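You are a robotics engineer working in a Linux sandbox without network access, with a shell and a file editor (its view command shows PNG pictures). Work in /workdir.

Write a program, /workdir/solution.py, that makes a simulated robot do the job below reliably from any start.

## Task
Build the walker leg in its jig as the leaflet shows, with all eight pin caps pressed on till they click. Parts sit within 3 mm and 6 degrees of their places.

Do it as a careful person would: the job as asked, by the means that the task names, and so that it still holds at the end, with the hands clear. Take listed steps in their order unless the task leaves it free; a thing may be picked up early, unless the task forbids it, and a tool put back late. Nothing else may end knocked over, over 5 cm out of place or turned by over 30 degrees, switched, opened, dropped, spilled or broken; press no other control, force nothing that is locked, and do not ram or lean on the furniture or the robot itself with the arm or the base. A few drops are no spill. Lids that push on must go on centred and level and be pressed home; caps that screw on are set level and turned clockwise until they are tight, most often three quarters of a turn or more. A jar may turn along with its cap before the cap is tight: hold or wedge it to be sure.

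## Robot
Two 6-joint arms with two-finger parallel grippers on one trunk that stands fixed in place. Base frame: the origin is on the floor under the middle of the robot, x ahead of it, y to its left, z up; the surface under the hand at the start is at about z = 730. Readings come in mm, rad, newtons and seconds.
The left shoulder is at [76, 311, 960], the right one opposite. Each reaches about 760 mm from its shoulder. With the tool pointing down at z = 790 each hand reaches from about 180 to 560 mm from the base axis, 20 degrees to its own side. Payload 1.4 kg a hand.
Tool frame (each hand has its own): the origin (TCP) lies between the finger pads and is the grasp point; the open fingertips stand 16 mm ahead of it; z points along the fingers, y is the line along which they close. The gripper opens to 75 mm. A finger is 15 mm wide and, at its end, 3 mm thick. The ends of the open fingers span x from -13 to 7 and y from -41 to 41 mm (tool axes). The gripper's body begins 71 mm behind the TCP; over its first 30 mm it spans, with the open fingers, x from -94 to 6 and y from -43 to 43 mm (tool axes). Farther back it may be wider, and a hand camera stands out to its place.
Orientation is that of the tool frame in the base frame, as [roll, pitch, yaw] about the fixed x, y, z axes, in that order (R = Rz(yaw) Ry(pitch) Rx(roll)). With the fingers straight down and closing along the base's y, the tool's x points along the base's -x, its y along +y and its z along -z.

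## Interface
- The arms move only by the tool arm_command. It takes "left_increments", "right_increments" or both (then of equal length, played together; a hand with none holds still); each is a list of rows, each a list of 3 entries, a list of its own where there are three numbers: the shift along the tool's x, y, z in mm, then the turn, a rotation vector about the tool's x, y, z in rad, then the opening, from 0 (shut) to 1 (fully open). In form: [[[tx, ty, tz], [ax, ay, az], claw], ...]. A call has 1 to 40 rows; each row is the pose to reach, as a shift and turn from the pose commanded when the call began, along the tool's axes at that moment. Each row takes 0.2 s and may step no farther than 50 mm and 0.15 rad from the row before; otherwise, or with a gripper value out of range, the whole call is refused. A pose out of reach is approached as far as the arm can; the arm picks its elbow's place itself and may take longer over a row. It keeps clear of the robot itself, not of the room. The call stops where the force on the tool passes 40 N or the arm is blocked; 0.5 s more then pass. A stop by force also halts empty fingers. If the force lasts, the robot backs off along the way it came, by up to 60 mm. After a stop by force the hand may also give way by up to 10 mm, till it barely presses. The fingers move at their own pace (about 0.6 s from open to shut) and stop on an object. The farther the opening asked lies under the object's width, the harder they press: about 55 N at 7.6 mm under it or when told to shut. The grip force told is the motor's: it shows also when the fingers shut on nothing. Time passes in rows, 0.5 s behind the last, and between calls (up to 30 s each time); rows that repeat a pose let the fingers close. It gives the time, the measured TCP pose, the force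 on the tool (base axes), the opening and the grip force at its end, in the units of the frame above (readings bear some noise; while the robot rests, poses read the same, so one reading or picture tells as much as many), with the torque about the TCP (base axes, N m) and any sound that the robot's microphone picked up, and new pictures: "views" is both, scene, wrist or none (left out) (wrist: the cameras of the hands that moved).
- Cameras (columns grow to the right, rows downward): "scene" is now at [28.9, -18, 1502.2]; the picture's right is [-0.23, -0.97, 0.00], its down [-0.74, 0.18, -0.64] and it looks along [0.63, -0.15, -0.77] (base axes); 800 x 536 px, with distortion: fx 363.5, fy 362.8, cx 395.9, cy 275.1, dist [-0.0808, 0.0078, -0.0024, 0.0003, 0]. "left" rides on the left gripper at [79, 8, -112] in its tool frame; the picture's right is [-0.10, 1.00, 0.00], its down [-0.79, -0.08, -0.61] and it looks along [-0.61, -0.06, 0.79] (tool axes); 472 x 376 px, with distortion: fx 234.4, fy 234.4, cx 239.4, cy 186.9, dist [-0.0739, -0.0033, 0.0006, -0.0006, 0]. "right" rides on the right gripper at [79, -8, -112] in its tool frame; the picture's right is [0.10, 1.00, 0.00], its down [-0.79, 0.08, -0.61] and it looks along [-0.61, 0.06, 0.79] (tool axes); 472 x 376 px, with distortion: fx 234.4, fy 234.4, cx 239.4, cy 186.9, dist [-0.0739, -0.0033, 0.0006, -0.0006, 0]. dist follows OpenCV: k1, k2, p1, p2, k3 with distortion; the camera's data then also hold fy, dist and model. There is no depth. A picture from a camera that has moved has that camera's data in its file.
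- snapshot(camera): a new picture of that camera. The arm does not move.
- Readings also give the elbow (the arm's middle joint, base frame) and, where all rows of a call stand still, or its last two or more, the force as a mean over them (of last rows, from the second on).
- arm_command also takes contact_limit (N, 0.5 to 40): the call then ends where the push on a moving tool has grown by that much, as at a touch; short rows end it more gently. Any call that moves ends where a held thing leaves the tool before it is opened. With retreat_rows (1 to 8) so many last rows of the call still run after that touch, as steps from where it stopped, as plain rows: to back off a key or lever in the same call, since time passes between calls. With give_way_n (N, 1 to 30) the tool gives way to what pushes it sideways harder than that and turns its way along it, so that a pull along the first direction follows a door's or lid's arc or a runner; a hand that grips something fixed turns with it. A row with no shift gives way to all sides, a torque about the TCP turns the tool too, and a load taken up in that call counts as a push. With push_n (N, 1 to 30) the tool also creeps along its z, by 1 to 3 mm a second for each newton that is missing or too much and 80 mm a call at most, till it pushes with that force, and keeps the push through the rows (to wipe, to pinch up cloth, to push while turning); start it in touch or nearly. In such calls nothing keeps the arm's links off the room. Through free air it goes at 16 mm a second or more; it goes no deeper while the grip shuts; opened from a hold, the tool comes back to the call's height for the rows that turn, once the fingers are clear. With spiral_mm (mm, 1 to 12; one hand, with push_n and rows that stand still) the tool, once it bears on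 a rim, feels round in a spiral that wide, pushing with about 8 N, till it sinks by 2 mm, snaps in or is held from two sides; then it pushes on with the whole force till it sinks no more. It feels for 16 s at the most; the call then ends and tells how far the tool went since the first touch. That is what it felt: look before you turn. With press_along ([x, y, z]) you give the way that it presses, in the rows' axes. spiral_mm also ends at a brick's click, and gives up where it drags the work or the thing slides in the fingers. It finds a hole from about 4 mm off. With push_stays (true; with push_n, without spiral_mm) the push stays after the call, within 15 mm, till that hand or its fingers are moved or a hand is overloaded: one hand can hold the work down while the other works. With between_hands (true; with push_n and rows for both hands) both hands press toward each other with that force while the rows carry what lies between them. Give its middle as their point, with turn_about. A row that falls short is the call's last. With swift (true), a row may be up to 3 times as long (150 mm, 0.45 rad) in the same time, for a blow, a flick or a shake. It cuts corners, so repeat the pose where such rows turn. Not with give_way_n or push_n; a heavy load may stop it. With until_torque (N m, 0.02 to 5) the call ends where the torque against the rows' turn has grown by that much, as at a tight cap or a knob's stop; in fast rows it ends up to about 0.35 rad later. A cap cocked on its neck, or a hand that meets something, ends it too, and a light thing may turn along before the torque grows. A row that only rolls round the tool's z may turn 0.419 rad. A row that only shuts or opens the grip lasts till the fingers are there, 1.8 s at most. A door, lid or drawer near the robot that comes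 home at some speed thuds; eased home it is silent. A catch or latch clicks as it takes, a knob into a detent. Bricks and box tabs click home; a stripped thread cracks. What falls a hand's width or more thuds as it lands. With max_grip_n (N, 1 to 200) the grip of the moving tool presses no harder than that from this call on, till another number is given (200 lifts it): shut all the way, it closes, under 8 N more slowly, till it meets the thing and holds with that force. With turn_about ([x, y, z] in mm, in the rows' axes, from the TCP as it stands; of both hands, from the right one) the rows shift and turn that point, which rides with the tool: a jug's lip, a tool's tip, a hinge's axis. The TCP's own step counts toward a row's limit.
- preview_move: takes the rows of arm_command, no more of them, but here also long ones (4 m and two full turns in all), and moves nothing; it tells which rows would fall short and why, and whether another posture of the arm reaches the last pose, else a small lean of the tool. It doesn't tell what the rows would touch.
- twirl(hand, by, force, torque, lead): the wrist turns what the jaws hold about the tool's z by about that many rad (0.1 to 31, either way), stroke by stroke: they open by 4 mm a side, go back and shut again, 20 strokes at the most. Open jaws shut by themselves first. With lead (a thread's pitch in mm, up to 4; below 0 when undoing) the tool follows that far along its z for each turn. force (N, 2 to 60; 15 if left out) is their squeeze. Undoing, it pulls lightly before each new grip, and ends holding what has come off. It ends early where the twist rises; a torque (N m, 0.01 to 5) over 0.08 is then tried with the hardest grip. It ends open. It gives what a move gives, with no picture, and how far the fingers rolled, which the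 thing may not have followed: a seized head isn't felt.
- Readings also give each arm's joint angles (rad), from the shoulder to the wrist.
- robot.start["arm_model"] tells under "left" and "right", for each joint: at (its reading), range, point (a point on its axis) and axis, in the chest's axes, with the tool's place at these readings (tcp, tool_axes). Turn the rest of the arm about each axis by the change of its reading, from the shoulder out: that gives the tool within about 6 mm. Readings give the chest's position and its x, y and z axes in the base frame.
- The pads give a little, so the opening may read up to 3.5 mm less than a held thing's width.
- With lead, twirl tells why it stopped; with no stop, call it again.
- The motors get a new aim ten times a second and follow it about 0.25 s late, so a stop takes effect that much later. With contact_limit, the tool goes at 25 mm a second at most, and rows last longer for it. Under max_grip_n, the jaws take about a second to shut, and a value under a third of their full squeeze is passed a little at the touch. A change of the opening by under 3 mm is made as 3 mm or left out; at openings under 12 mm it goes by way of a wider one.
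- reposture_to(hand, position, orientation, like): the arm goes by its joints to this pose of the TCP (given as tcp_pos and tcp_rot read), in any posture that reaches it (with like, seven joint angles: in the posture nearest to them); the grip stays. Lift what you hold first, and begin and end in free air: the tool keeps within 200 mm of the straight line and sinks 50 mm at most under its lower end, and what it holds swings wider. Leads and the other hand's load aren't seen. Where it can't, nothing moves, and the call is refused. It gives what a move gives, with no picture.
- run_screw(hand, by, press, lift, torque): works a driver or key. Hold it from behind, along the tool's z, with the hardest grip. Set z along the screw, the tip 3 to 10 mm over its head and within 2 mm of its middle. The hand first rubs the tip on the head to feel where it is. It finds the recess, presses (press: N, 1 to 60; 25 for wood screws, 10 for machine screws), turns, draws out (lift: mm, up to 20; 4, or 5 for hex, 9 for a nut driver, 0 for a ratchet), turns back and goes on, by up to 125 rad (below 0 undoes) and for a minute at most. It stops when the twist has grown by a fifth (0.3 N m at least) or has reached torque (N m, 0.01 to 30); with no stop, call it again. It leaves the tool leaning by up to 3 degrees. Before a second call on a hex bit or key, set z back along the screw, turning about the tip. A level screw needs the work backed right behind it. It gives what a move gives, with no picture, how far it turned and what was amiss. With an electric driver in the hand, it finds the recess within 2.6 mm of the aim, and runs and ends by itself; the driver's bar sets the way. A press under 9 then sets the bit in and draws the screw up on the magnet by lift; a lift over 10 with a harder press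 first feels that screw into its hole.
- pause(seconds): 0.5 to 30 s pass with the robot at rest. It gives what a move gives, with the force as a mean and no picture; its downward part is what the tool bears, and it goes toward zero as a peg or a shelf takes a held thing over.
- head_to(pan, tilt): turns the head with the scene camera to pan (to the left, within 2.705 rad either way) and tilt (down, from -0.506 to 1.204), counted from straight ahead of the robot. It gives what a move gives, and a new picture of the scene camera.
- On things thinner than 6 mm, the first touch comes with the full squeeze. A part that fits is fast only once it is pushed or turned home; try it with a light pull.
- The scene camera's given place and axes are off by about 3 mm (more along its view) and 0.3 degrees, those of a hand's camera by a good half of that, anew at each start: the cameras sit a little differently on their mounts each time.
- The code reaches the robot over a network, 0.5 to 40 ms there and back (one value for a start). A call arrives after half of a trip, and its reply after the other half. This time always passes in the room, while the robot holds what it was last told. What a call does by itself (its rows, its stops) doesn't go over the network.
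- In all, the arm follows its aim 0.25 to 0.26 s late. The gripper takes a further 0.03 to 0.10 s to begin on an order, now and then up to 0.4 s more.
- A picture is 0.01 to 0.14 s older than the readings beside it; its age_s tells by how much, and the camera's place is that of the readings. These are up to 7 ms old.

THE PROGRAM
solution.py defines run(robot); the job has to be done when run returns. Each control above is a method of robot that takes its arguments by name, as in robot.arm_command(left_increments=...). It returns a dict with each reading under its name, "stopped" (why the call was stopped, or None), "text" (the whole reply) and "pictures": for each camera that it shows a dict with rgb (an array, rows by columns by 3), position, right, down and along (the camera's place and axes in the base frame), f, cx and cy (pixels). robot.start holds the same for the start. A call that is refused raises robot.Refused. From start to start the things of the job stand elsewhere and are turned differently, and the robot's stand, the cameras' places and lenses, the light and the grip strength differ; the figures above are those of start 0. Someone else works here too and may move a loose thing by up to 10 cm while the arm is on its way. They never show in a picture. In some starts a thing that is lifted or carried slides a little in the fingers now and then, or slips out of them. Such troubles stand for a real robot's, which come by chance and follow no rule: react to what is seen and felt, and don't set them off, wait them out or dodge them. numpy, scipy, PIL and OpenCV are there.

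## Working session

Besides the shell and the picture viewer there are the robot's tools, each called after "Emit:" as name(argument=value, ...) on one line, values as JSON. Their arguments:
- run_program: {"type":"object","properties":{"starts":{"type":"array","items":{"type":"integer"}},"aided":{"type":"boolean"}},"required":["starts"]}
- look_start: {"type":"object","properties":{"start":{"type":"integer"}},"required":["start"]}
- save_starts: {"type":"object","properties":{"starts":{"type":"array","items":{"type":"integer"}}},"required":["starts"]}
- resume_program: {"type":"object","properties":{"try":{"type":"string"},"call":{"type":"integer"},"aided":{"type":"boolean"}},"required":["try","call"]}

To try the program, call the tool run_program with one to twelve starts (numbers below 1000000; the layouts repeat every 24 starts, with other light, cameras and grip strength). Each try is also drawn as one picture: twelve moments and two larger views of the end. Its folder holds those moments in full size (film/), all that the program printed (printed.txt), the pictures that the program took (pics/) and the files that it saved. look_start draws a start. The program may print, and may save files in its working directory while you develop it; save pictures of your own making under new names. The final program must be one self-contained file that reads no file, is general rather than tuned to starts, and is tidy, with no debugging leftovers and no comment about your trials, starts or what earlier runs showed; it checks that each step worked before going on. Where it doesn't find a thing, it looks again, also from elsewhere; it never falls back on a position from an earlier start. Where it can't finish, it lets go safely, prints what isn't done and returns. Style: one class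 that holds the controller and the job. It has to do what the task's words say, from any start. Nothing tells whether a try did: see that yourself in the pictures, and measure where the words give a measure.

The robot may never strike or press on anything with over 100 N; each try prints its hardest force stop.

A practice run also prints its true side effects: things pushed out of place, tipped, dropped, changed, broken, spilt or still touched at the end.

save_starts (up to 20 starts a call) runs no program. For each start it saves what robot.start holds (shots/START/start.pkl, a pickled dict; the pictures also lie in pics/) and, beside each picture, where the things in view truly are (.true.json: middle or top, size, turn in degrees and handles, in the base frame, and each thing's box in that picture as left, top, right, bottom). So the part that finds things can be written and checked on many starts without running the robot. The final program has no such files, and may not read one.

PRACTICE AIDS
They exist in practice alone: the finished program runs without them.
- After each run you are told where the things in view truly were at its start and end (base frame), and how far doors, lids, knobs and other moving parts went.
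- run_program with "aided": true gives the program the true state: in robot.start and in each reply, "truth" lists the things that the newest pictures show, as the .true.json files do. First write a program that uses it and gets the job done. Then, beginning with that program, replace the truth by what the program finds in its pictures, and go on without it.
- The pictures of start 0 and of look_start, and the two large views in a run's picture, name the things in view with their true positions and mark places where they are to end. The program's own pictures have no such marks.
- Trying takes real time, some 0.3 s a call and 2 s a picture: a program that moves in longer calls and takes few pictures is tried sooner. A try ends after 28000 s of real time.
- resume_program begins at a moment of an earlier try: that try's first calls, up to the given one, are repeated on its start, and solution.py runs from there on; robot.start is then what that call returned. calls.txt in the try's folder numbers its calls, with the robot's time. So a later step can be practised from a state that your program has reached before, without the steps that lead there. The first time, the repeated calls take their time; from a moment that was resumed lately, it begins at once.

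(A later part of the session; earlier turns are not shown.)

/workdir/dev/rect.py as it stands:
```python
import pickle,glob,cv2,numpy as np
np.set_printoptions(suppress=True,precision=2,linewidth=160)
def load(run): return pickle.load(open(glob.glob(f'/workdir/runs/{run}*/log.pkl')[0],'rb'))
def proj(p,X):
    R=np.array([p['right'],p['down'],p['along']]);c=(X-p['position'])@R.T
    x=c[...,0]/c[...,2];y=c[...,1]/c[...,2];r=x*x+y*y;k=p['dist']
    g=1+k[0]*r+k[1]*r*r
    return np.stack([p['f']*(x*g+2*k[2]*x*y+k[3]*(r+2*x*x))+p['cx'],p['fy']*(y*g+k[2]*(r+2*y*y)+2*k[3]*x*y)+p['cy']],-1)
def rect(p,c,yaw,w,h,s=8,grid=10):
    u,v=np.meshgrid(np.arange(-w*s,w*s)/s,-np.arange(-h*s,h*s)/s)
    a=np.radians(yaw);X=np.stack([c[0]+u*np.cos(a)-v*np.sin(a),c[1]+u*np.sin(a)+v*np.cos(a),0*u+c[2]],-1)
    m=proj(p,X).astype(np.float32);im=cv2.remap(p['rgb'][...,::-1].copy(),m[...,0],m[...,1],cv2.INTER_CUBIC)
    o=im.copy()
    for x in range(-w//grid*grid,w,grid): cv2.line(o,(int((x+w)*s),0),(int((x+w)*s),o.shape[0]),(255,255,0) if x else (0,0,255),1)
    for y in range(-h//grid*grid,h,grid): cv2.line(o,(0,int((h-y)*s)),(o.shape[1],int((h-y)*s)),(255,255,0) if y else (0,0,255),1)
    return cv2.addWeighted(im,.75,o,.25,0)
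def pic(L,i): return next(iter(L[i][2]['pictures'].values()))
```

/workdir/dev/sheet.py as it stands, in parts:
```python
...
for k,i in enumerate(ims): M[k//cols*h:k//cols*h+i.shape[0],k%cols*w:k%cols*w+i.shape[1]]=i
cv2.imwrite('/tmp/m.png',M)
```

View /tmp/c.png

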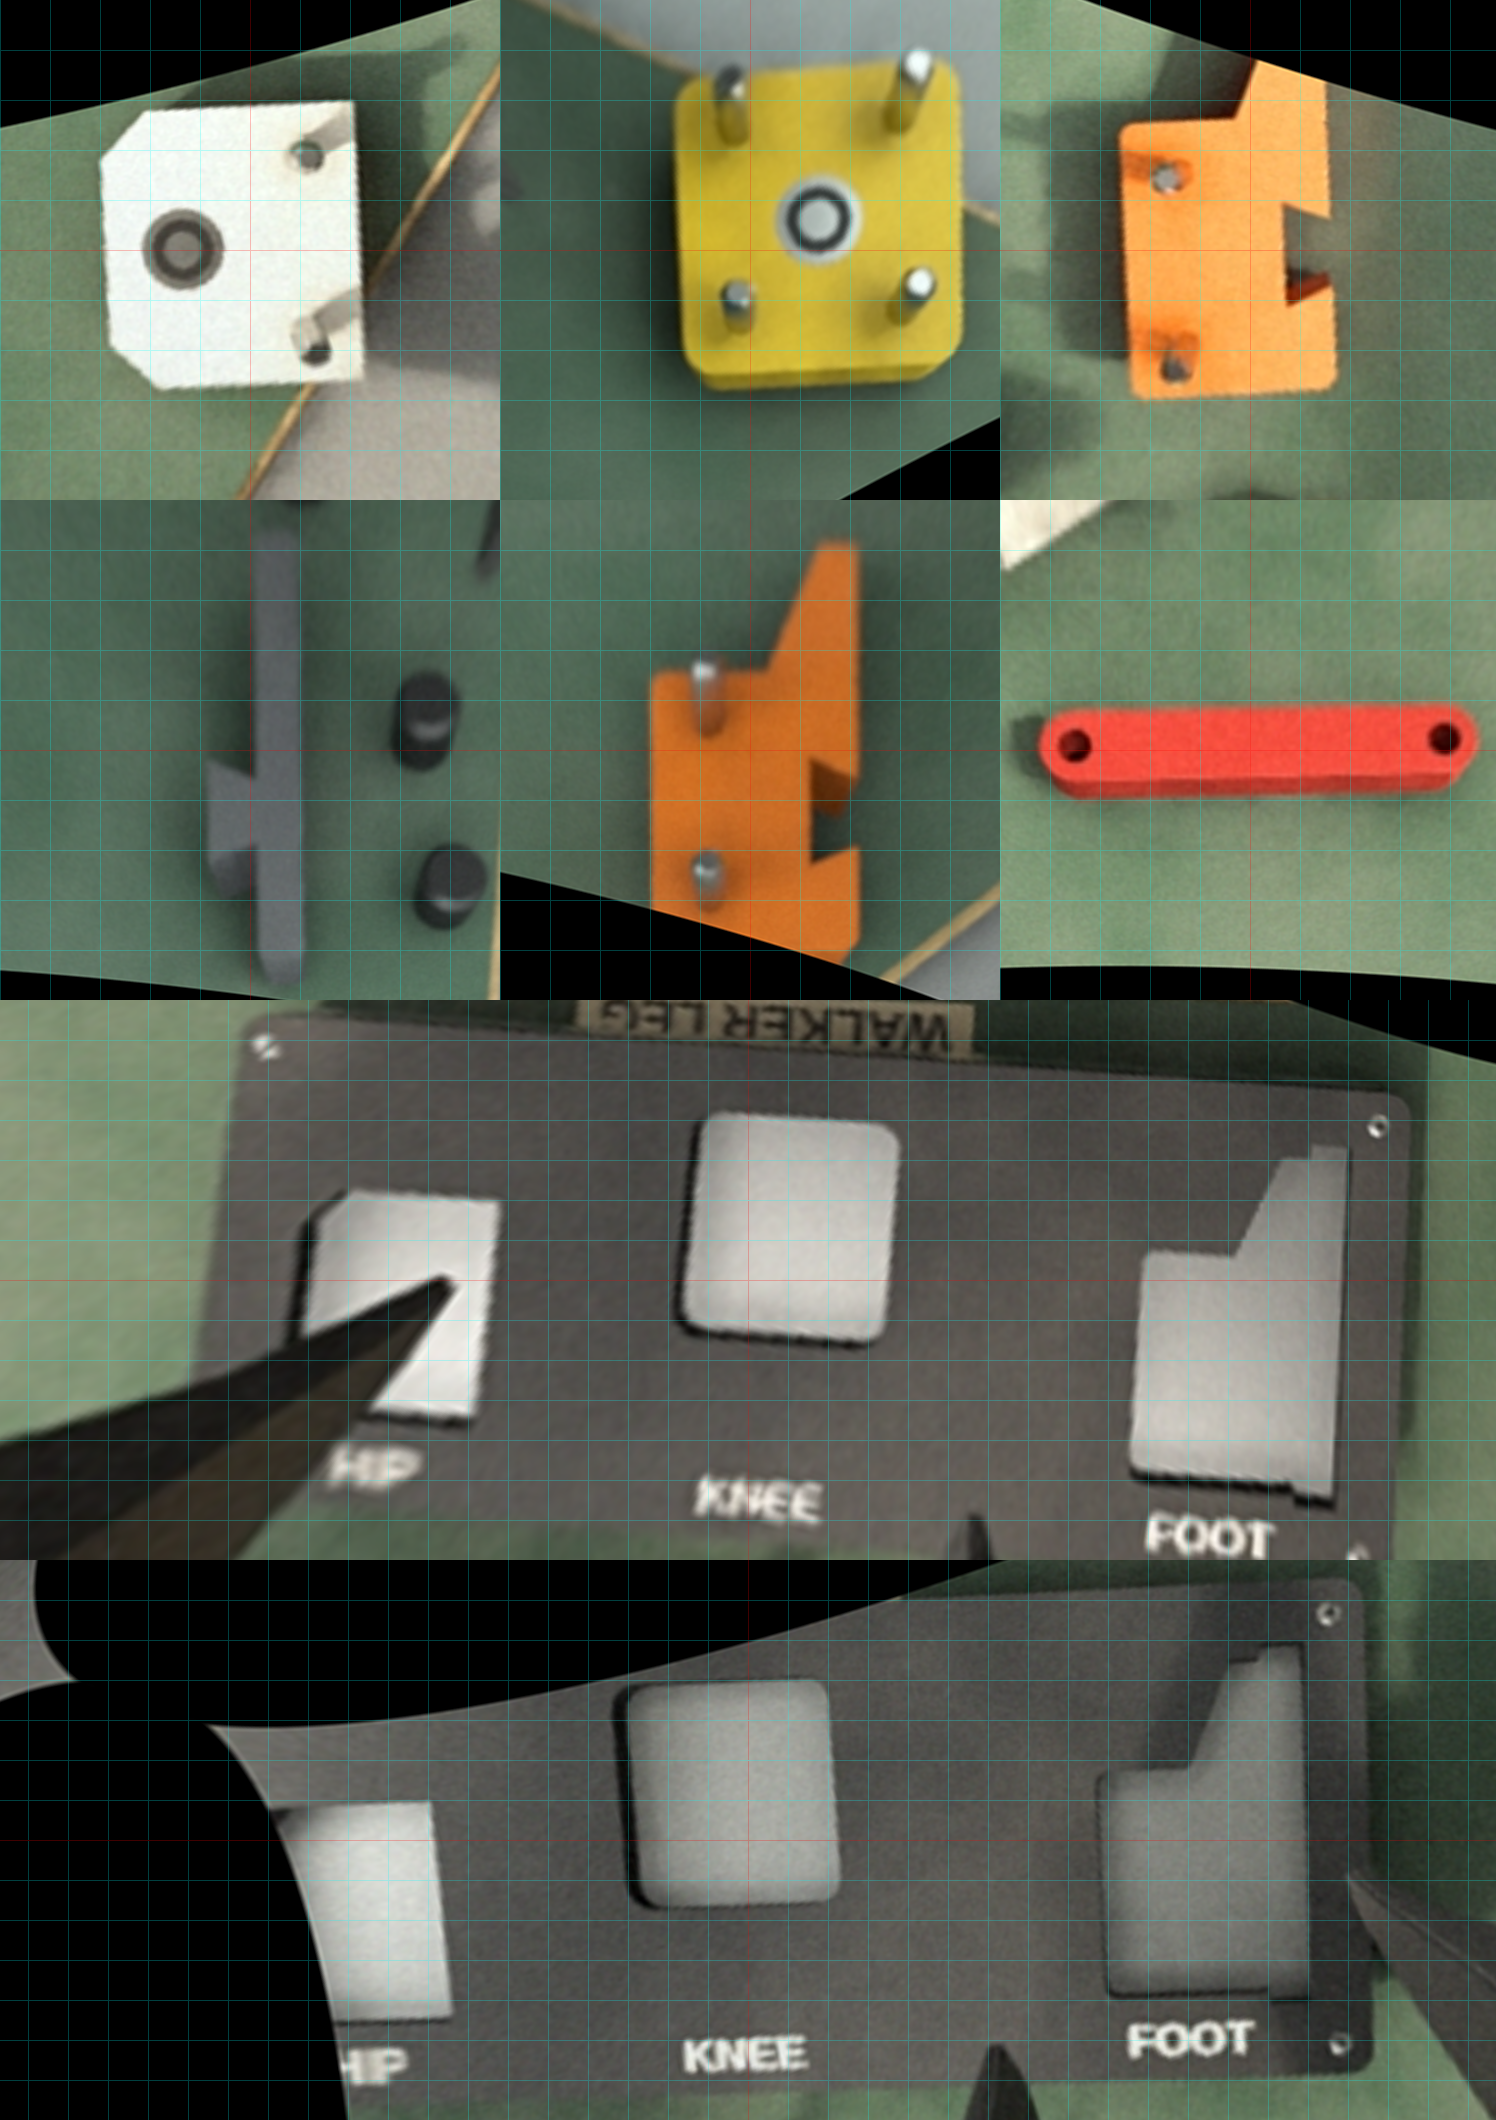

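```bash
cd /workdir/dev; cat > eng.py <<'E'
import cv2, numpy as np
from types import SimpleNamespace as NS
from scipy.spatial.transform import Rotation
cv2.setNumThreads(1)
np.set_printoptions(suppress=True,precision=2,linewidth=170)

def rot(v): return cv2.Rodrigues(np.asarray(v,float))[0]
def rotvec(R): return Rotation.from_matrix(R[:3,:3]).as_rotvec()
def pose(p=(0,0,0),R=None):
    T=np.eye(4); T[:3,3]=p
    if R is not None: T[:3,:3]=R
    return T
def inv(T): return pose(-T[:3,:3].T@T[:3,3],T[:3,:3].T)
def apply(T,P): return np.asarray(P,float)@T[:3,:3].T+T[:3,3]
def rz(a): return rot([0,0,a])

def circle(x,y,r,n=24):
    a=np.arange(n)*2*np.pi/n
    return np.c_[x+r*1.004*np.cos(a),y+r*1.004*np.sin(a)]
def outline(corners):
    out=[]
    for i,c in enumerate(corners):
        p=np.array(c[:2],float)
        if len(c)<3: out.append(p); continue
        a=np.array(corners[i-1][:2])-p; b=np.array(corners[(i+1)%len(corners)][:2])-p
        a/=np.linalg.norm(a); b/=np.linalg.norm(b)
        for t in np.linspace(0,np.pi/2,6): out.append(p+c[2]*(a*(1-np.sin(t))+b*(1-np.cos(t))))
    return np.array(out)
def box(x,y,r,cx=0,cy=0): return outline([(cx-x,cy-y,r),(cx+x,cy-y,r),(cx+x,cy+y,r),(cx-x,cy+y,r)])

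def model(solids,marks=(),step=2.0):
    """solids: (rings, z0, z1, weight)."""
    rows=[]; walls=[]
    up=np.array([0,0,1.])
    def add(a,b,n1,n2,kind,w):
        L=np.linalg.norm(b-a); n=max(1,int(L/step+0.37))
        for u in (np.arange(n)+.5)/n: rows.append(np.r_[a+u*(b-a),(b-a)/L,n1,n2,kind,w*min(1,L/n/step)])
    for rings,z0,z1,w in solids:
        walls.append((np.vstack(rings),np.vstack([np.roll(r,-1,0) for r in rings]),z0,z1))
        if not w: continue
        for r in rings:
            d=np.roll(r,-1,0)-r; d/=np.linalg.norm(d,axis=1)[:,None]
            N=np.c_[d[:,1],-d[:,0],0*d[:,0]]
            for i in range(len(r)):
                a,b=r[i],r[(i+1)%len(r)]
                add(np.r_[a,z1],np.r_[b,z1],N[i],up,1,w)
                add(np.r_[a,z0],np.r_[b,z0],N[i],-up,1,w)
                add(np.r_[a,z0],np.r_[a,z1],N[i],N[i-1],N[i]@N[i-1]<.85,w)
    for r,z,w in marks:
        for a,b in zip(r,np.roll(r,-1,0)): add(np.r_[a,z],np.r_[b,z],up,up,1,w)
    A=np.array(rows)
    return NS(P=A[:,:3],T=A[:,3:6],N1=A[:,6:9],N2=A[:,9:12],sharp=A[:,12]>0,w=A[:,13],walls=walls)

def hidden(m,P,eye):
    """Which of the points P (model frame) the model hides from the eye."""
    D=eye-P; L=np.linalg.norm(D,axis=1); D=D/L[:,None]; out=np.zeros(len(P),bool)
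    dz=np.where(np.abs(D[:,2])<1e-6,1e-6,D[:,2])
    for A,B,z0,z1 in m.walls:
        ta,tb=(z0+.05-P[:,2])/dz,(z1-.05-P[:,2])/dz
        lo,hi=np.maximum(np.minimum(ta,tb),.6),np.minimum(np.maximum(ta,tb),L)
        c=(A.min(0)+A.max(0))/2; rad=np.linalg.norm(A-c,axis=1).max()
        side=np.abs(D[:,0]*(c[1]-P[:,1])-D[:,1]*(c[0]-P[:,0]))<=rad*np.hypot(D[:,0],D[:,1])
        k=np.flatnonzero((hi>lo)&side&~out)
        if not len(k): continue
        p,d=P[k,:2],D[k,:2]; off=(d[:,0]*p[:,1]-d[:,1]*p[:,0])[:,None]; n=np.c_[-d[:,1],d[:,0]]
        sa,sb=n@A.T-off,n@B.T-off
        i,j=np.nonzero((sa>0)!=(sb>0))
        x=A[j]+(B[j]-A[j])*(sa[i,j]/(sa[i,j]-sb[i,j]))[:,None]
        t=((x-p[i])*d[i]).sum(1)/(d[i]**2).sum(1)
        before=np.bincount(i,t<lo[k][i],len(k)); within=np.bincount(i,(t>=lo[k][i])&(t<=hi[k][i]),len(k))
        out[k]=(before%2==1)|(within>0)
    return out

def view(p):
    v=NS(rgb=p['rgb'],img=p['rgb'].astype(np.float32),f=np.array([p['f'],p.get('fy',p['f'])]),c=np.array([p['cx'],p['cy']]),k=np.array(p.get('dist',np.zeros(5)),float))
    U,_,V=np.linalg.svd(np.c_[p['right'],p['down'],p['along']])
    v.T=pose(p['position'],U@V); v.free=np.ones(v.img.shape[:2],bool)
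    v.free[:3]=v.free[-3:]=False; v.free[:,:3]=v.free[:,-3:]=False
    v.maps=None
    return v
def project(v,C):
    z=np.maximum(C[...,2],1e-3); x,y=C[...,0]/z,C[...,1]/z; r=x*x+y*y; k=v.k
    rr=np.minimum(r,2.2); g=1+rr*(k[0]+rr*(k[1]+rr*k[4]))
    x,y=np.clip(x,-5,5),np.clip(y,-5,5)
    return np.stack([x*g+2*k[2]*x*y+k[3]*(rr+2*x*x),y*g+k[2]*(rr+2*y*y)+2*k[3]*x*y],-1)*v.f+v.c
def rays(v,uv):
    K=np.array([[v.f[0],0,v.c[0]],[0,v.f[1],v.c[1]],[0,0,1]])
    a=cv2.undistortPoints(np.asarray(uv,float).reshape(-1,1,2),K,v.k)[:,0]
    return np.c_[a,np.ones(len(a))]
def usable(v,uv):
    h,w=v.free.shape
    return v.free[np.clip(uv[:,1].round(),0,h-1).astype(int),np.clip(uv[:,0].round(),0,w-1).astype(int)]
def visible(v,m,T,others=()):
    """Indices of the model's edge samples seen with the model at T (camera frame)."""
    eye=inv(T)[:3,3]; D=eye-m.P
    f1,f2=(m.N1*D).sum(1)>0,(m.N2*D).sum(1)>0
    k=np.flatnonzero((f1!=f2)|(f1&f2&m.sharp))
    C=apply(T,m.P[k]); k=k[(C[:,2]>20)&usable(v,project(v,C))]
    k=k[~hidden(m,m.P[k],eye)]
    for o,To in others:
        I=inv(To); k=k[~hidden(o,apply(I@T,m.P[k]),I[:3,3])]
    return k
def trace(v,m,T,k):
    C=apply(T,m.P[k]); uv=project(v,C); t=project(v,C+.1*m.T[k]@T[:3,:3].T)-uv
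    L=np.linalg.norm(t,axis=1)+1e-9; t/=L[:,None]
    return C,uv,np.c_[-t[:,1],t[:,0]],np.minimum(1,L*10*1.5)
def find_edges(v,uv,n,reach):
    """Offset along n and strength of the likeliest edge near each point."""
    s=np.arange(-np.ceil(reach)-1.5,np.ceil(reach)+1.6,.5,dtype=np.float32)
    G=(uv[:,None]+s[None,:,None]*n[:,None]).astype(np.float32); t=np.c_[n[:,1],-n[:,0]].astype(np.float32)[:,None]
    prof=sum(cv2.remap(v.img,G+a*t,None,cv2.INTER_CUBIC,borderMode=cv2.BORDER_REPLICATE) for a in(-1,0,1))/3
    g=np.linalg.norm(prof[:,3:]+prof[:,2:-1]*.5-prof[:,1:-2]*.5-prof[:,:-3],axis=2)/1.75; s=(s[3:]+s[:-3])/2
    mid=g[:,1:-1]; peak=(mid>=g[:,:-2])&(mid>g[:,2:])
    score=peak*np.sqrt(np.maximum(mid-3,0))*np.exp(-.5*(s[1:-1]/(.7*reach))**2)
    j=score.argmax(1)+1; i=np.arange(len(j)); a,b,c=g[i,j-1],g[i,j],g[i,j+1]
    d=s[j]+.25*(a-c)/np.minimum(a-2*b+c,-1e-6)
    ok=score[i,j-1]>0
    return np.where(ok,d,0),np.where(ok,b,0)
def jac(v,C,n):
    g=np.c_[n*v.f/C[:,2:],np.zeros(len(C))]; g[:,2]=-(g[:,:2]*C[:,:2]).sum(1)/C[:,2]
    return g
def fit(v,m,T,others=(),reaches=(5,4,3,2,2,1.5,1.5),sig=(10,.1)):
    for reach in reaches:
        k=visible(v,m,T,others)
        if len(k)<8: return T,0,0
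        C,uv,n,fs=trace(v,m,T,k); d,g=find_edges(v,uv,n,reach)
        G=jac(v,C,n); J=np.c_[G,np.cross(C-T[:3,3],G)]; w0=m.w[k]*fs*g*g/(g*g+150); x=np.zeros(6)
        for _ in range(3):
            w=w0/(1+((d-J@x)/(.25*reach))**2)
            x=np.linalg.solve(J.T@(J*w[:,None])+np.diag(np.repeat(1/np.square(sig),3)),J.T@(w*d))
        T=pose(T[:3,3]+x[:3],rot(x[3:])@T[:3,:3])
    e=d-J@x; W=m.w[k]*fs
    return T,(w0*np.exp(-.5*(e/.6)**2)).sum()/W.sum(),W.sum()
def edge_maps(v):
    if v.maps is None:
        b=cv2.GaussianBlur(v.img,(0,0),.8); gx,gy=cv2.Sobel(b,-1,1,0)/8,cv2.Sobel(b,-1,0,1)/8
        M=[]
        for a in np.arange(8)*np.pi/8:
            g=np.linalg.norm(gx*np.cos(a)+gy*np.sin(a),axis=2); o=np.linalg.norm(-gx*np.sin(a)+gy*np.cos(a),axis=2)
            g=np.maximum(g-o,0); M.append(cv2.GaussianBlur((g*g/(g*g+60)*v.free).astype(np.float32),(0,0),1.))
        v.maps=np.pad(np.array(M),((0,0),(60,60),(60,60)))
    return v.maps
def slide(v,m,T,reach,others=()):
    """Best shift of the model in the picture; the pose turned about the camera by it, and its score."""
    k=visible(v,m,T,others)
    if len(k)<8: return T,0
    C,uv,n,fs=trace(v,m,T,k); M=edge_maps(v); w=m.w[k]*fs
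    b=np.round(np.arctan2(n[:,1],n[:,0])*8/np.pi).astype(int)%8; q=uv.round().astype(int)+60
    S=np.zeros((2*reach+1,2*reach+1),np.float32)
    for bi,(x,y),wi in zip(b,q,w): S+=wi*M[bi,y-reach:y+reach+1,x-reach:x+reach+1]
    y,x=np.unravel_index(S.argmax(),S.shape); c=np.average(uv,0,w)
    a,b=rays(v,[c,c+[x-reach,y-reach]]); a/=np.linalg.norm(a); b/=np.linalg.norm(b)
    return pose(R=rot(np.cross(a,b)))@T,S.max()/w.sum()
def draw(v,items,sc=3,crop=None):
    im=cv2.resize(v.rgb[...,::-1],None,fx=sc,fy=sc,interpolation=cv2.INTER_CUBIC);U=[]
    for i,(m,T) in enumerate(items):
        k=visible(v,m,T,[o for j,o in enumerate(items) if j!=i]); uv=project(v,apply(T,m.P[k]));U.append(uv)
        for x,y in (uv+.5)*sc-.5: cv2.circle(im,(int(x*16),int(y*16)),12,(255,0,255),-1,cv2.LINE_AA,4)
    if crop:
        U=np.vstack(U);c=((U.min(0)+U.max(0))/2*sc).astype(int) if len(U) else np.array([200,200]);im=np.pad(im,((crop,crop),(crop,crop),(0,0)))[c[1]:c[1]+2*crop,c[0]:c[0]+2*crop]
    return im
def sheet(ims,cols,f='/tmp/m.png'):
    h=max(i.shape[0] for i in ims);w=max(i.shape[1] for i in ims)
    M=np.zeros(((len(ims)+cols-1)//cols*h,cols*w,3),np.uint8)
    for k,i in enumerate(ims): M[k//cols*h:k//cols*h+i.shape[0],k%cols*w:k%cols*w+i.shape[1]]=i
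    cv2.imwrite(f,M)
E
cat > shapes.py <<'E'
from eng import *
def pins(pts,p): return [([circle(x,y,p['pr'],16)],p['h'],p['ph'],.4) for x,y in pts]
def hip(p):
    x,y,c=p['x'],p['y'],p['c']
    o=outline([(-x+c,-y),(x,-y),(x,y),(-x+c,y),(-x,y-c),(-x,-y+c)])
    return model([([o],0,p['h'],1)]+pins([(p['px'],p['py']),(p['px'],-p['py'])],p),[(circle(p['rx'],0,p['rr']),p['h'],1)])
def knee(p):
    return model([([box(p['x'],p['y'],p['r'])],0,p['h'],1)]+pins([(p['px1'],p['py']),(p['px1'],-p['py']),(p['px2'],p['py']),(p['px2'],-p['py'])],p),[(circle(p['rx'],0,p['rr']),p['h'],1)])
def foot(p):
    x,y,c=p['x'],p['y'],p['dc']
    o=outline([(-x,-y,p['r']),(x,-y,p['r']),(x,c-p['d0']),(p['dx'],c-p['d1']),(p['dx'],c+p['d1']),(x,c+p['d0']),(x,y),(p['tx'],y),(p['kx'],p['by']),(-x,p['by'],p['r'])])
    return model([([o],0,p['h'],1)]+pins([(p['px'],p['pc']+p['py']),(p['px'],p['pc']-p['py'])],p))
def sole(p):
    x,y,c,b=p['x'],p['y'],p['dc'],p['b']
    o=outline([(b,-y),(x,-y,p['r']),(x,y,p['r']),(b,y),(b,c+p['d0']),(-x,c+p['d1']),(-x,c-p['d1']),(b,c-p['d0'])])
    return model([([o],0,p['h'],1)])
def link(p):
    a=np.linspace(-np.pi/2,np.pi/2,11);e=np.c_[p['l']+p['r']*np.cos(a),p['r']*np.sin(a)]
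    return model([([np.vstack([e,-e]),circle(p['l'],0,p['hr'],16)[::-1],circle(-p['l'],0,p['hr'],16)[::-1]],0,p['h'],1)])
def jig(p):
    x,y,c=p['hw'],p['hh'],p['hc']
    H=outline([(-x+c,-y),(x,-y),(x,y),(-x+c,y),(-x,y-c),(-x,-y+c)])+[p['hx'],p['hy']]
    K=box(p['kw'],p['kh'],p['kr'],p['kx'],p['ky'])
    F=outline([(p['f0'],p['fy0'],3),(p['f1'],p['fy0']),(p['f1'],p['fy1']),(p['f2'],p['fy1']),(p['f2'],p['fy2']),(p['f1'],p['fy2']),(p['f1'],p['fy3']),(p['f3'],p['fy3']),(p['f4'],p['fy4']),(p['f0'],p['fy4'],3)])
    o=box(p['x'],p['y'],p['r'])
    return model([([o,H[::-1],K[::-1],F[::-1]],p['zf'],18,1),([o],0,p['zf'],.5)],step=3)
PAR={'hip':dict(x=24.5,y=27,c=9,h=16,px=14.5,py=17,pr=3,ph=31.5,rx=-9,rr=8),
'knee':dict(x=26,y=27,r=6,h=16,px1=-16,px2=16,py=17,pr=3,ph=31.5,rx=0,rr=8),
'foot':dict(x=20,y=39.5,r=3,dc=-12.5,d0=7,d1=10.3,dx=10.5,tx=12.5,kx=3,by=14.5,h=16,px=-10,pc=-12.5,py=17,pr=3,ph=31.5),
'sole':dict(x=9,y=42,r=2,b=0,dc=-12.5,d0=6.5,d1=10,h=16),
'link':dict(l=37.5,r=7,hr=3.4,h=8),
'jig':dict(x=150,y=59,r=6,zf=12,hw=25,hh=27.5,hc=9,hx=-104,hy=-13,kw=26.5,kh=27.5,kr=6.5,kx=-5,ky=13,f0=86,f1=126,f2=136,f3=118,f4=109,fy0=-45,fy1=-48,fy2=37,fy3=35,fy4=10)}
E
cat > bund.py <<'E'
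from shapes import *
from rect import load,pic
import sys,pickle
FM=None
def mask_fingers(v,h):
    m=np.zeros(v.free.shape,np.uint8)
    P=np.array([[0,376],[0,300],[75,270],[110,215],[178,150],[190,150],[192,255],[294,255],[294,143],[312,143],[385,210],[425,270],[472,300],[472,376]]) if h=='left' else np.array([[0,376],[0,300],[55,265],[100,205],[172,140],[190,140],[190,255],[292,255],[292,150],[312,150],[370,210],[410,265],[472,300],[472,376]])
    cv2.fillPoly(m,[P],1); v.free&=m==0
def getv(L,i):
    h,p=next(iter(L[i][2]['pictures'].items())); v=view(p); v.hand=h; v.i=i; v.r=L[i][2]
    if h!='scene': mask_fingers(v,h)
    return v
def init(v,m,Tw,reach=30):
    best=[]
    for a in np.radians([-6,-3,0,3,6]):
        T=inv(v.T)@Tw@pose(R=rz(a)); T,s=slide(v,m,T,reach); best.append(fit(v,m,T))
    return max(best,key=lambda a:a[1])
def bundle(fn,p,V,Ts,fixed,iters=8):
    free=[k for k in p if k not in fixed]
    for it in range(iters):
        m=fn(p); dP=np.array([(fn({**p,k:p[k]+1e-5}).P-m.P)/1e-5 for k in free])
        reach=3 if it<3 else 1.5; nf=len(free)+1; H=np.eye(nf+6*len(V))*1e-2; b=np.zeros(len(H)); E=[]
        for j,(v,T) in enumerate(zip(V,Ts)):
            k=visible(v,m,T); C,uv,n,fs=trace(v,m,T,k); d,g=find_edges(v,uv,n,reach); G=jac(v,C,n)
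            e=uv+n*d[:,None]; lum=[cv2.remap(v.img,(e+s*n)[None].astype(np.float32),None,cv2.INTER_LINEAR)[0].mean(1) for s in(-1.5,1.5)]
            J=np.c_[np.einsum('fnk,nk->nf',dP[:,k],G@T[:3,:3]),(lum[0]-lum[1])/(lum[0]+lum[1]+1),G,np.cross(C-T[:3,3],G)]
            w=m.w[k]*fs*g*g/(g*g+150)/(1+(d/(.25*reach))**2); I=np.r_[np.arange(nf),nf+6*j+np.arange(6)]
            H[np.ix_(I,I)]+=J.T@(J*w[:,None]); b[I]+=J.T@(w*d); E.append(d[g>12])
        H[np.arange(nf),np.arange(nf)]+=.3
        x=np.linalg.solve(H,b)
        for k,a in zip(free,x): p[k]+=a
        for j in range(len(V)): a=x[nf+6*j:][:6]; Ts[j]=pose(Ts[j][:3,3]+a[:3],rot(a[3:])@Ts[j][:3,:3])
    print(fn.__name__,len(V),'mad %.2f bias %.2f'%(np.median(abs(np.concatenate(E))),x[nf-1]),{k:round(float(a),2) for k,a in p.items()})
if __name__=='__main__':
    A=load('005');B=load('006')
    def W(x,y,yaw): return pose([x,y,742],rz(np.radians(yaw)))
    D={'hip':[(A,range(12,20),W(395,277,123))],'knee':[(B,range(21,25),W(516,60,-62)),(A,range(63,70),W(474,-45,-155))],
    'foot':[(A,range(21,29),W(479,60,-9)),(B,range(52,59),W(487,-100,52))],'sole':[(B,range(59,66),W(483,-340,5))],
    'link':[(A,range(30,34),W(445,205,0)),(B,range(25,27),W(279,73,-17))],'jig':[(A,list(range(5,11))+list(range(42,62)),W(349,-21,89)),(B,list(range(4,12))+list(range(32,52)),W(256,-134,93))]}
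    FIX={'hip':['y'],'knee':['y'],'foot':['y'],'sole':['y'],'link':['l'],'jig':['x']}
    ims=[]
    for name in sys.argv[1:]:
        fn=globals()[name];p=PAR[name];V=[];Ts=[];m=fn(p)
        for L,I,Tw in D[name]:
            for i in I:
                if not L[i][2].get('pictures'): continue
                v=getv(L,i);T,s,n=init(v,m,Tw); V.append(v);Ts.append(T); v.s=s
        print([round(float(v.s),2) for v in V])
        bundle(fn,p,V,Ts,FIX[name]);m=fn(p)
        S=[fit(v,m,T)[1] for v,T in zip(V,Ts)];print(np.array(S))
        K=[j for j,s in enumerate(S) if s>np.median(S)*.75];V=[V[j] for j in K];Ts=[Ts[j] for j in K]
        bundle(fn,p,V,Ts,FIX[name]);m=fn(p)
        ims+=[draw(v,[(m,T)],3,190) if name!='jig' else draw(v,[(m,T)],2)[:500] for v,T in list(zip(V,Ts))[::max(1,len(V)//4)][:4]]
    sheet(ims,4 if name!='jig' else 2)
E
time python3 bund.py hip knee foot sole link
```

```text
[0.81, 0.74, 0.83, 0.71, 0.74, 0.85, 0.78, 0.73]
hip 8 mad 0.21 bias 0.38 {'x': 24.52, 'y': 27.0, 'c': 9.03, 'h': 15.84, 'px': 13.66, 'py': 17.03, 'pr': 2.95, 'ph': 30.45, 'rx': -9.4, 'rr': 8.02}
[0.85 0.78 0.87 0.73 0.8  0.91 0.84 0.76]
hip 8 mad 0.20 bias 0.37 {'x': 24.52, 'y': 27.0, 'c': 9.03, 'h': 15.84, 'px': 13.65, 'py': 17.03, 'pr': 2.97, 'ph': 30.2, 'rx': -9.4, 'rr': 8.02}
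[0.68, 0.57, 0.72, 0.66, 0.75, 0.77, 0.77, 0.74, 0.75, 0.28, 0.8]
knee 11 mad 0.18 bias -0.04 {'x': 26.03, 'y': 27.0, 'r': 6.18, 'h': 15.56, 'px1': -15.02, 'px2': 15.01, 'py': 16.99, 'pr': 2.82, 'ph': 30.58, 'rx': 0.07, 'rr': 7.91}
[0.76 0.66 0.83 0.74 0.82 0.84 0.84 0.84 0.83 0.27 0.84]
knee 10 mad 0.17 bias -0.01 {'x': 26.03, 'y': 27.0, 'r': 6.17, 'h': 15.57, 'px1': -14.98, 'px2': 15.0, 'py': 16.99, 'pr': 2.84, 'ph': 30.53, 'rx': 0.08, 'rr': 7.92}
[0.68, 0.83, 0.75, 0.66, 0.67, 0.73, 0.76, 0.77, 0.66, 0.57, 0.63, 0.57, 0.53, 0.57, 0.52]
foot 15 mad 0.23 bias 0.39 {'x': 20.06, 'y': 39.5, 'r': 3.2, 'dc': -12.54, 'd0': 6.8, 'd1': 10.55, 'dx': 10.6, 'tx': 13.04, 'kx': 2.4, 'by': 14.48, 'h': 15.87, 'px': -9.09, 'pc': -12.48, 'py': 17.03, 'pr': 2.88, 'ph': 30.77}
[0.75 0.88 0.79 0.74 0.77 0.78 0.8  0.86 0.72 0.59 0.68 0.59 0.56 0.63 0.57]
foot 15 mad 0.23 bias 0.40 {'x': 20.06, 'y': 39.5, 'r': 3.2, 'dc': -12.54, 'd0': 6.8, 'd1': 10.55, 'dx': 10.6, 'tx': 13.04, 'kx': 2.41, 'by': 14.47, 'h': 15.87, 'px': -9.09, 'pc': -12.49, 'py': 17.03, 'pr': 2.89, 'ph': 30.68}
[0.47, 0.41, 0.46, 0.36, 0.41, 0.53, 0.4]
sole 7 mad 0.36 bias 0.92 {'x': 9.12, 'y': 42.0, 'r': 1.39, 'b': 0.48, 'dc': -13.21, 'd0': 5.88, 'd1': 9.98, 'h': 16.24}
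[0.49 0.41 0.43 0.37 0.41 0.54 0.42]
sole 7 mad 0.38 bias 0.96 {'x': 9.13, 'y': 42.0, 'r': 1.35, 'b': 0.5, 'dc': -13.27, 'd0': 5.78, 'd1': 10.08, 'h': 16.31}
[0.78, 0.89, 0.82, 0.85, 0.85, 0.71]
link 6 mad 0.19 bias 0.51 {'l': 37.5, 'r': 6.88, 'hr': 3.53, 'h': 8.12}
[0.75 0.88 0.79 0.83 0.82 0.71]
link 6 mad 0.20 bias 0.54 {'l': 37.5, 'r': 6.87, 'hr': 3.55, 'h': 8.14}
real	0m14.323s
user	0m14.009s
sys	0m0.433s
```

View /tmp/m.png

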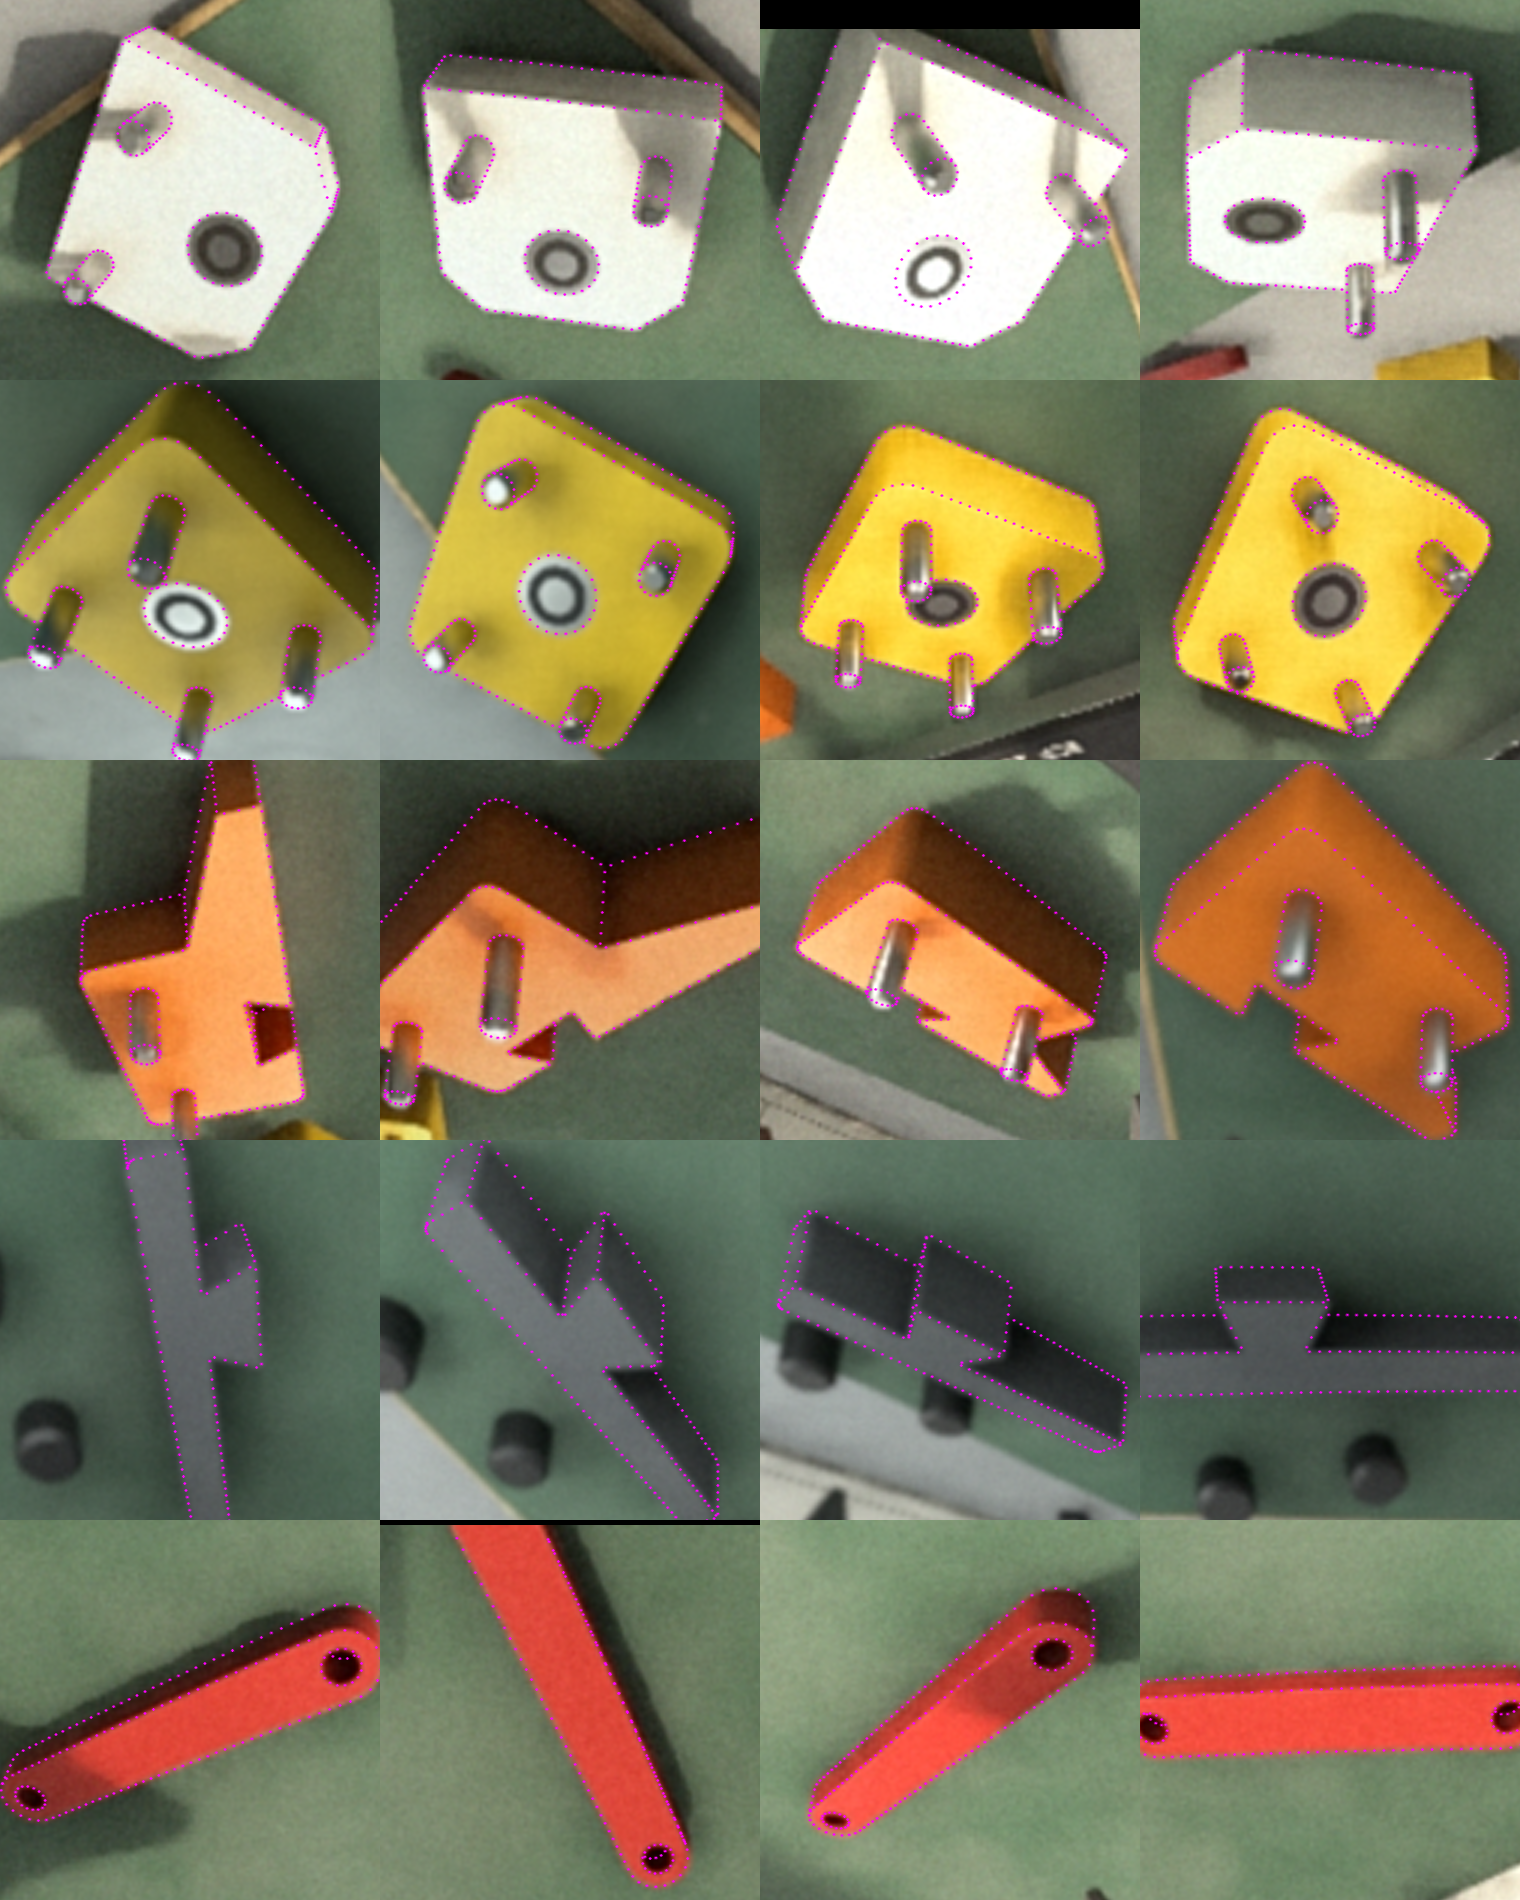

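```bash
cd /workdir/dev; time python3 bund.py jig
```

```text
[0.44, 0.39, 0.47, 0.4, 0.44, 0.45, 0.26, 0.33, 0.33, 0.34, 0.25, 0.36, 0.23, 0.33, 0.31, 0.38, 0.23, 0.3, 0.47, 0.36, 0.49, 0.26, 0.4, 0.45, 0.44, 0.49, 0.43, 0.35, 0.26, 0.36, 0.24, 0.34, 0.3, 0.37, 0.32, 0.34, 0.36, 0.43, 0.33, 0.31, 0.38, 0.36, 0.31, 0.35, 0.35, 0.34, 0.15, 0.3, 0.35, 0.45, 0.37, 0.28]
jig 52 mad 0.34 bias -0.05 {'x': 150.0, 'y': 58.96, 'r': 6.54, 'zf': 13.75, 'hw': 24.67, 'hh': 27.16, 'hc': 9.17, 'hx': -102.94, 'hy': -11.54, 'kw': 26.56, 'kh': 27.17, 'kr': 7.24, 'kx': -4.59, 'ky': 13.79, 'f0': 85.36, 'f1': 125.7, 'f2': 135.68, 'f3': 117.44, 'f4': 108.11, 'fy0': -44.58, 'fy1': -46.58, 'fy2': 37.53, 'fy3': 35.18, 'fy4': 10.86}
[0.62 0.42 0.54 0.5  0.5  0.47 0.47 0.4  0.44 0.37 0.29 0.61 0.28 0.45 0.45 0.43 0.26 0.35 0.72 0.45 0.63 0.36 0.38 0.53 0.62 0.64 0.49 0.41 0.32 0.41 0.28
 0.38 0.43 0.47 0.41 0.43 0.41 0.5  0.43 0.4  0.52 0.48 0.37 0.41 0.38 0.45 0.13 0.41 0.39 0.52 0.4  0.32]
jig 45 mad 0.30 bias -0.13 {'x': 150.0, 'y': 58.91, 'r': 6.38, 'zf': 14.03, 'hw': 24.93, 'hh': 27.32, 'hc': 9.31, 'hx': -102.39, 'hy': -11.04, 'kw': 26.5, 'kh': 27.24, 'kr': 7.2, 'kx': -3.99, 'ky': 14.38, 'f0': 85.41, 'f1': 126.1, 'f2': 135.66, 'f3': 116.27, 'f4': 106.63, 'fy0': -44.4, 'fy1': -45.74, 'fy2': 38.05, 'fy3': 35.25, 'fy4': 11.81}
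real	0m19.501s
user	0m18.811s
sys	0m0.888s
```

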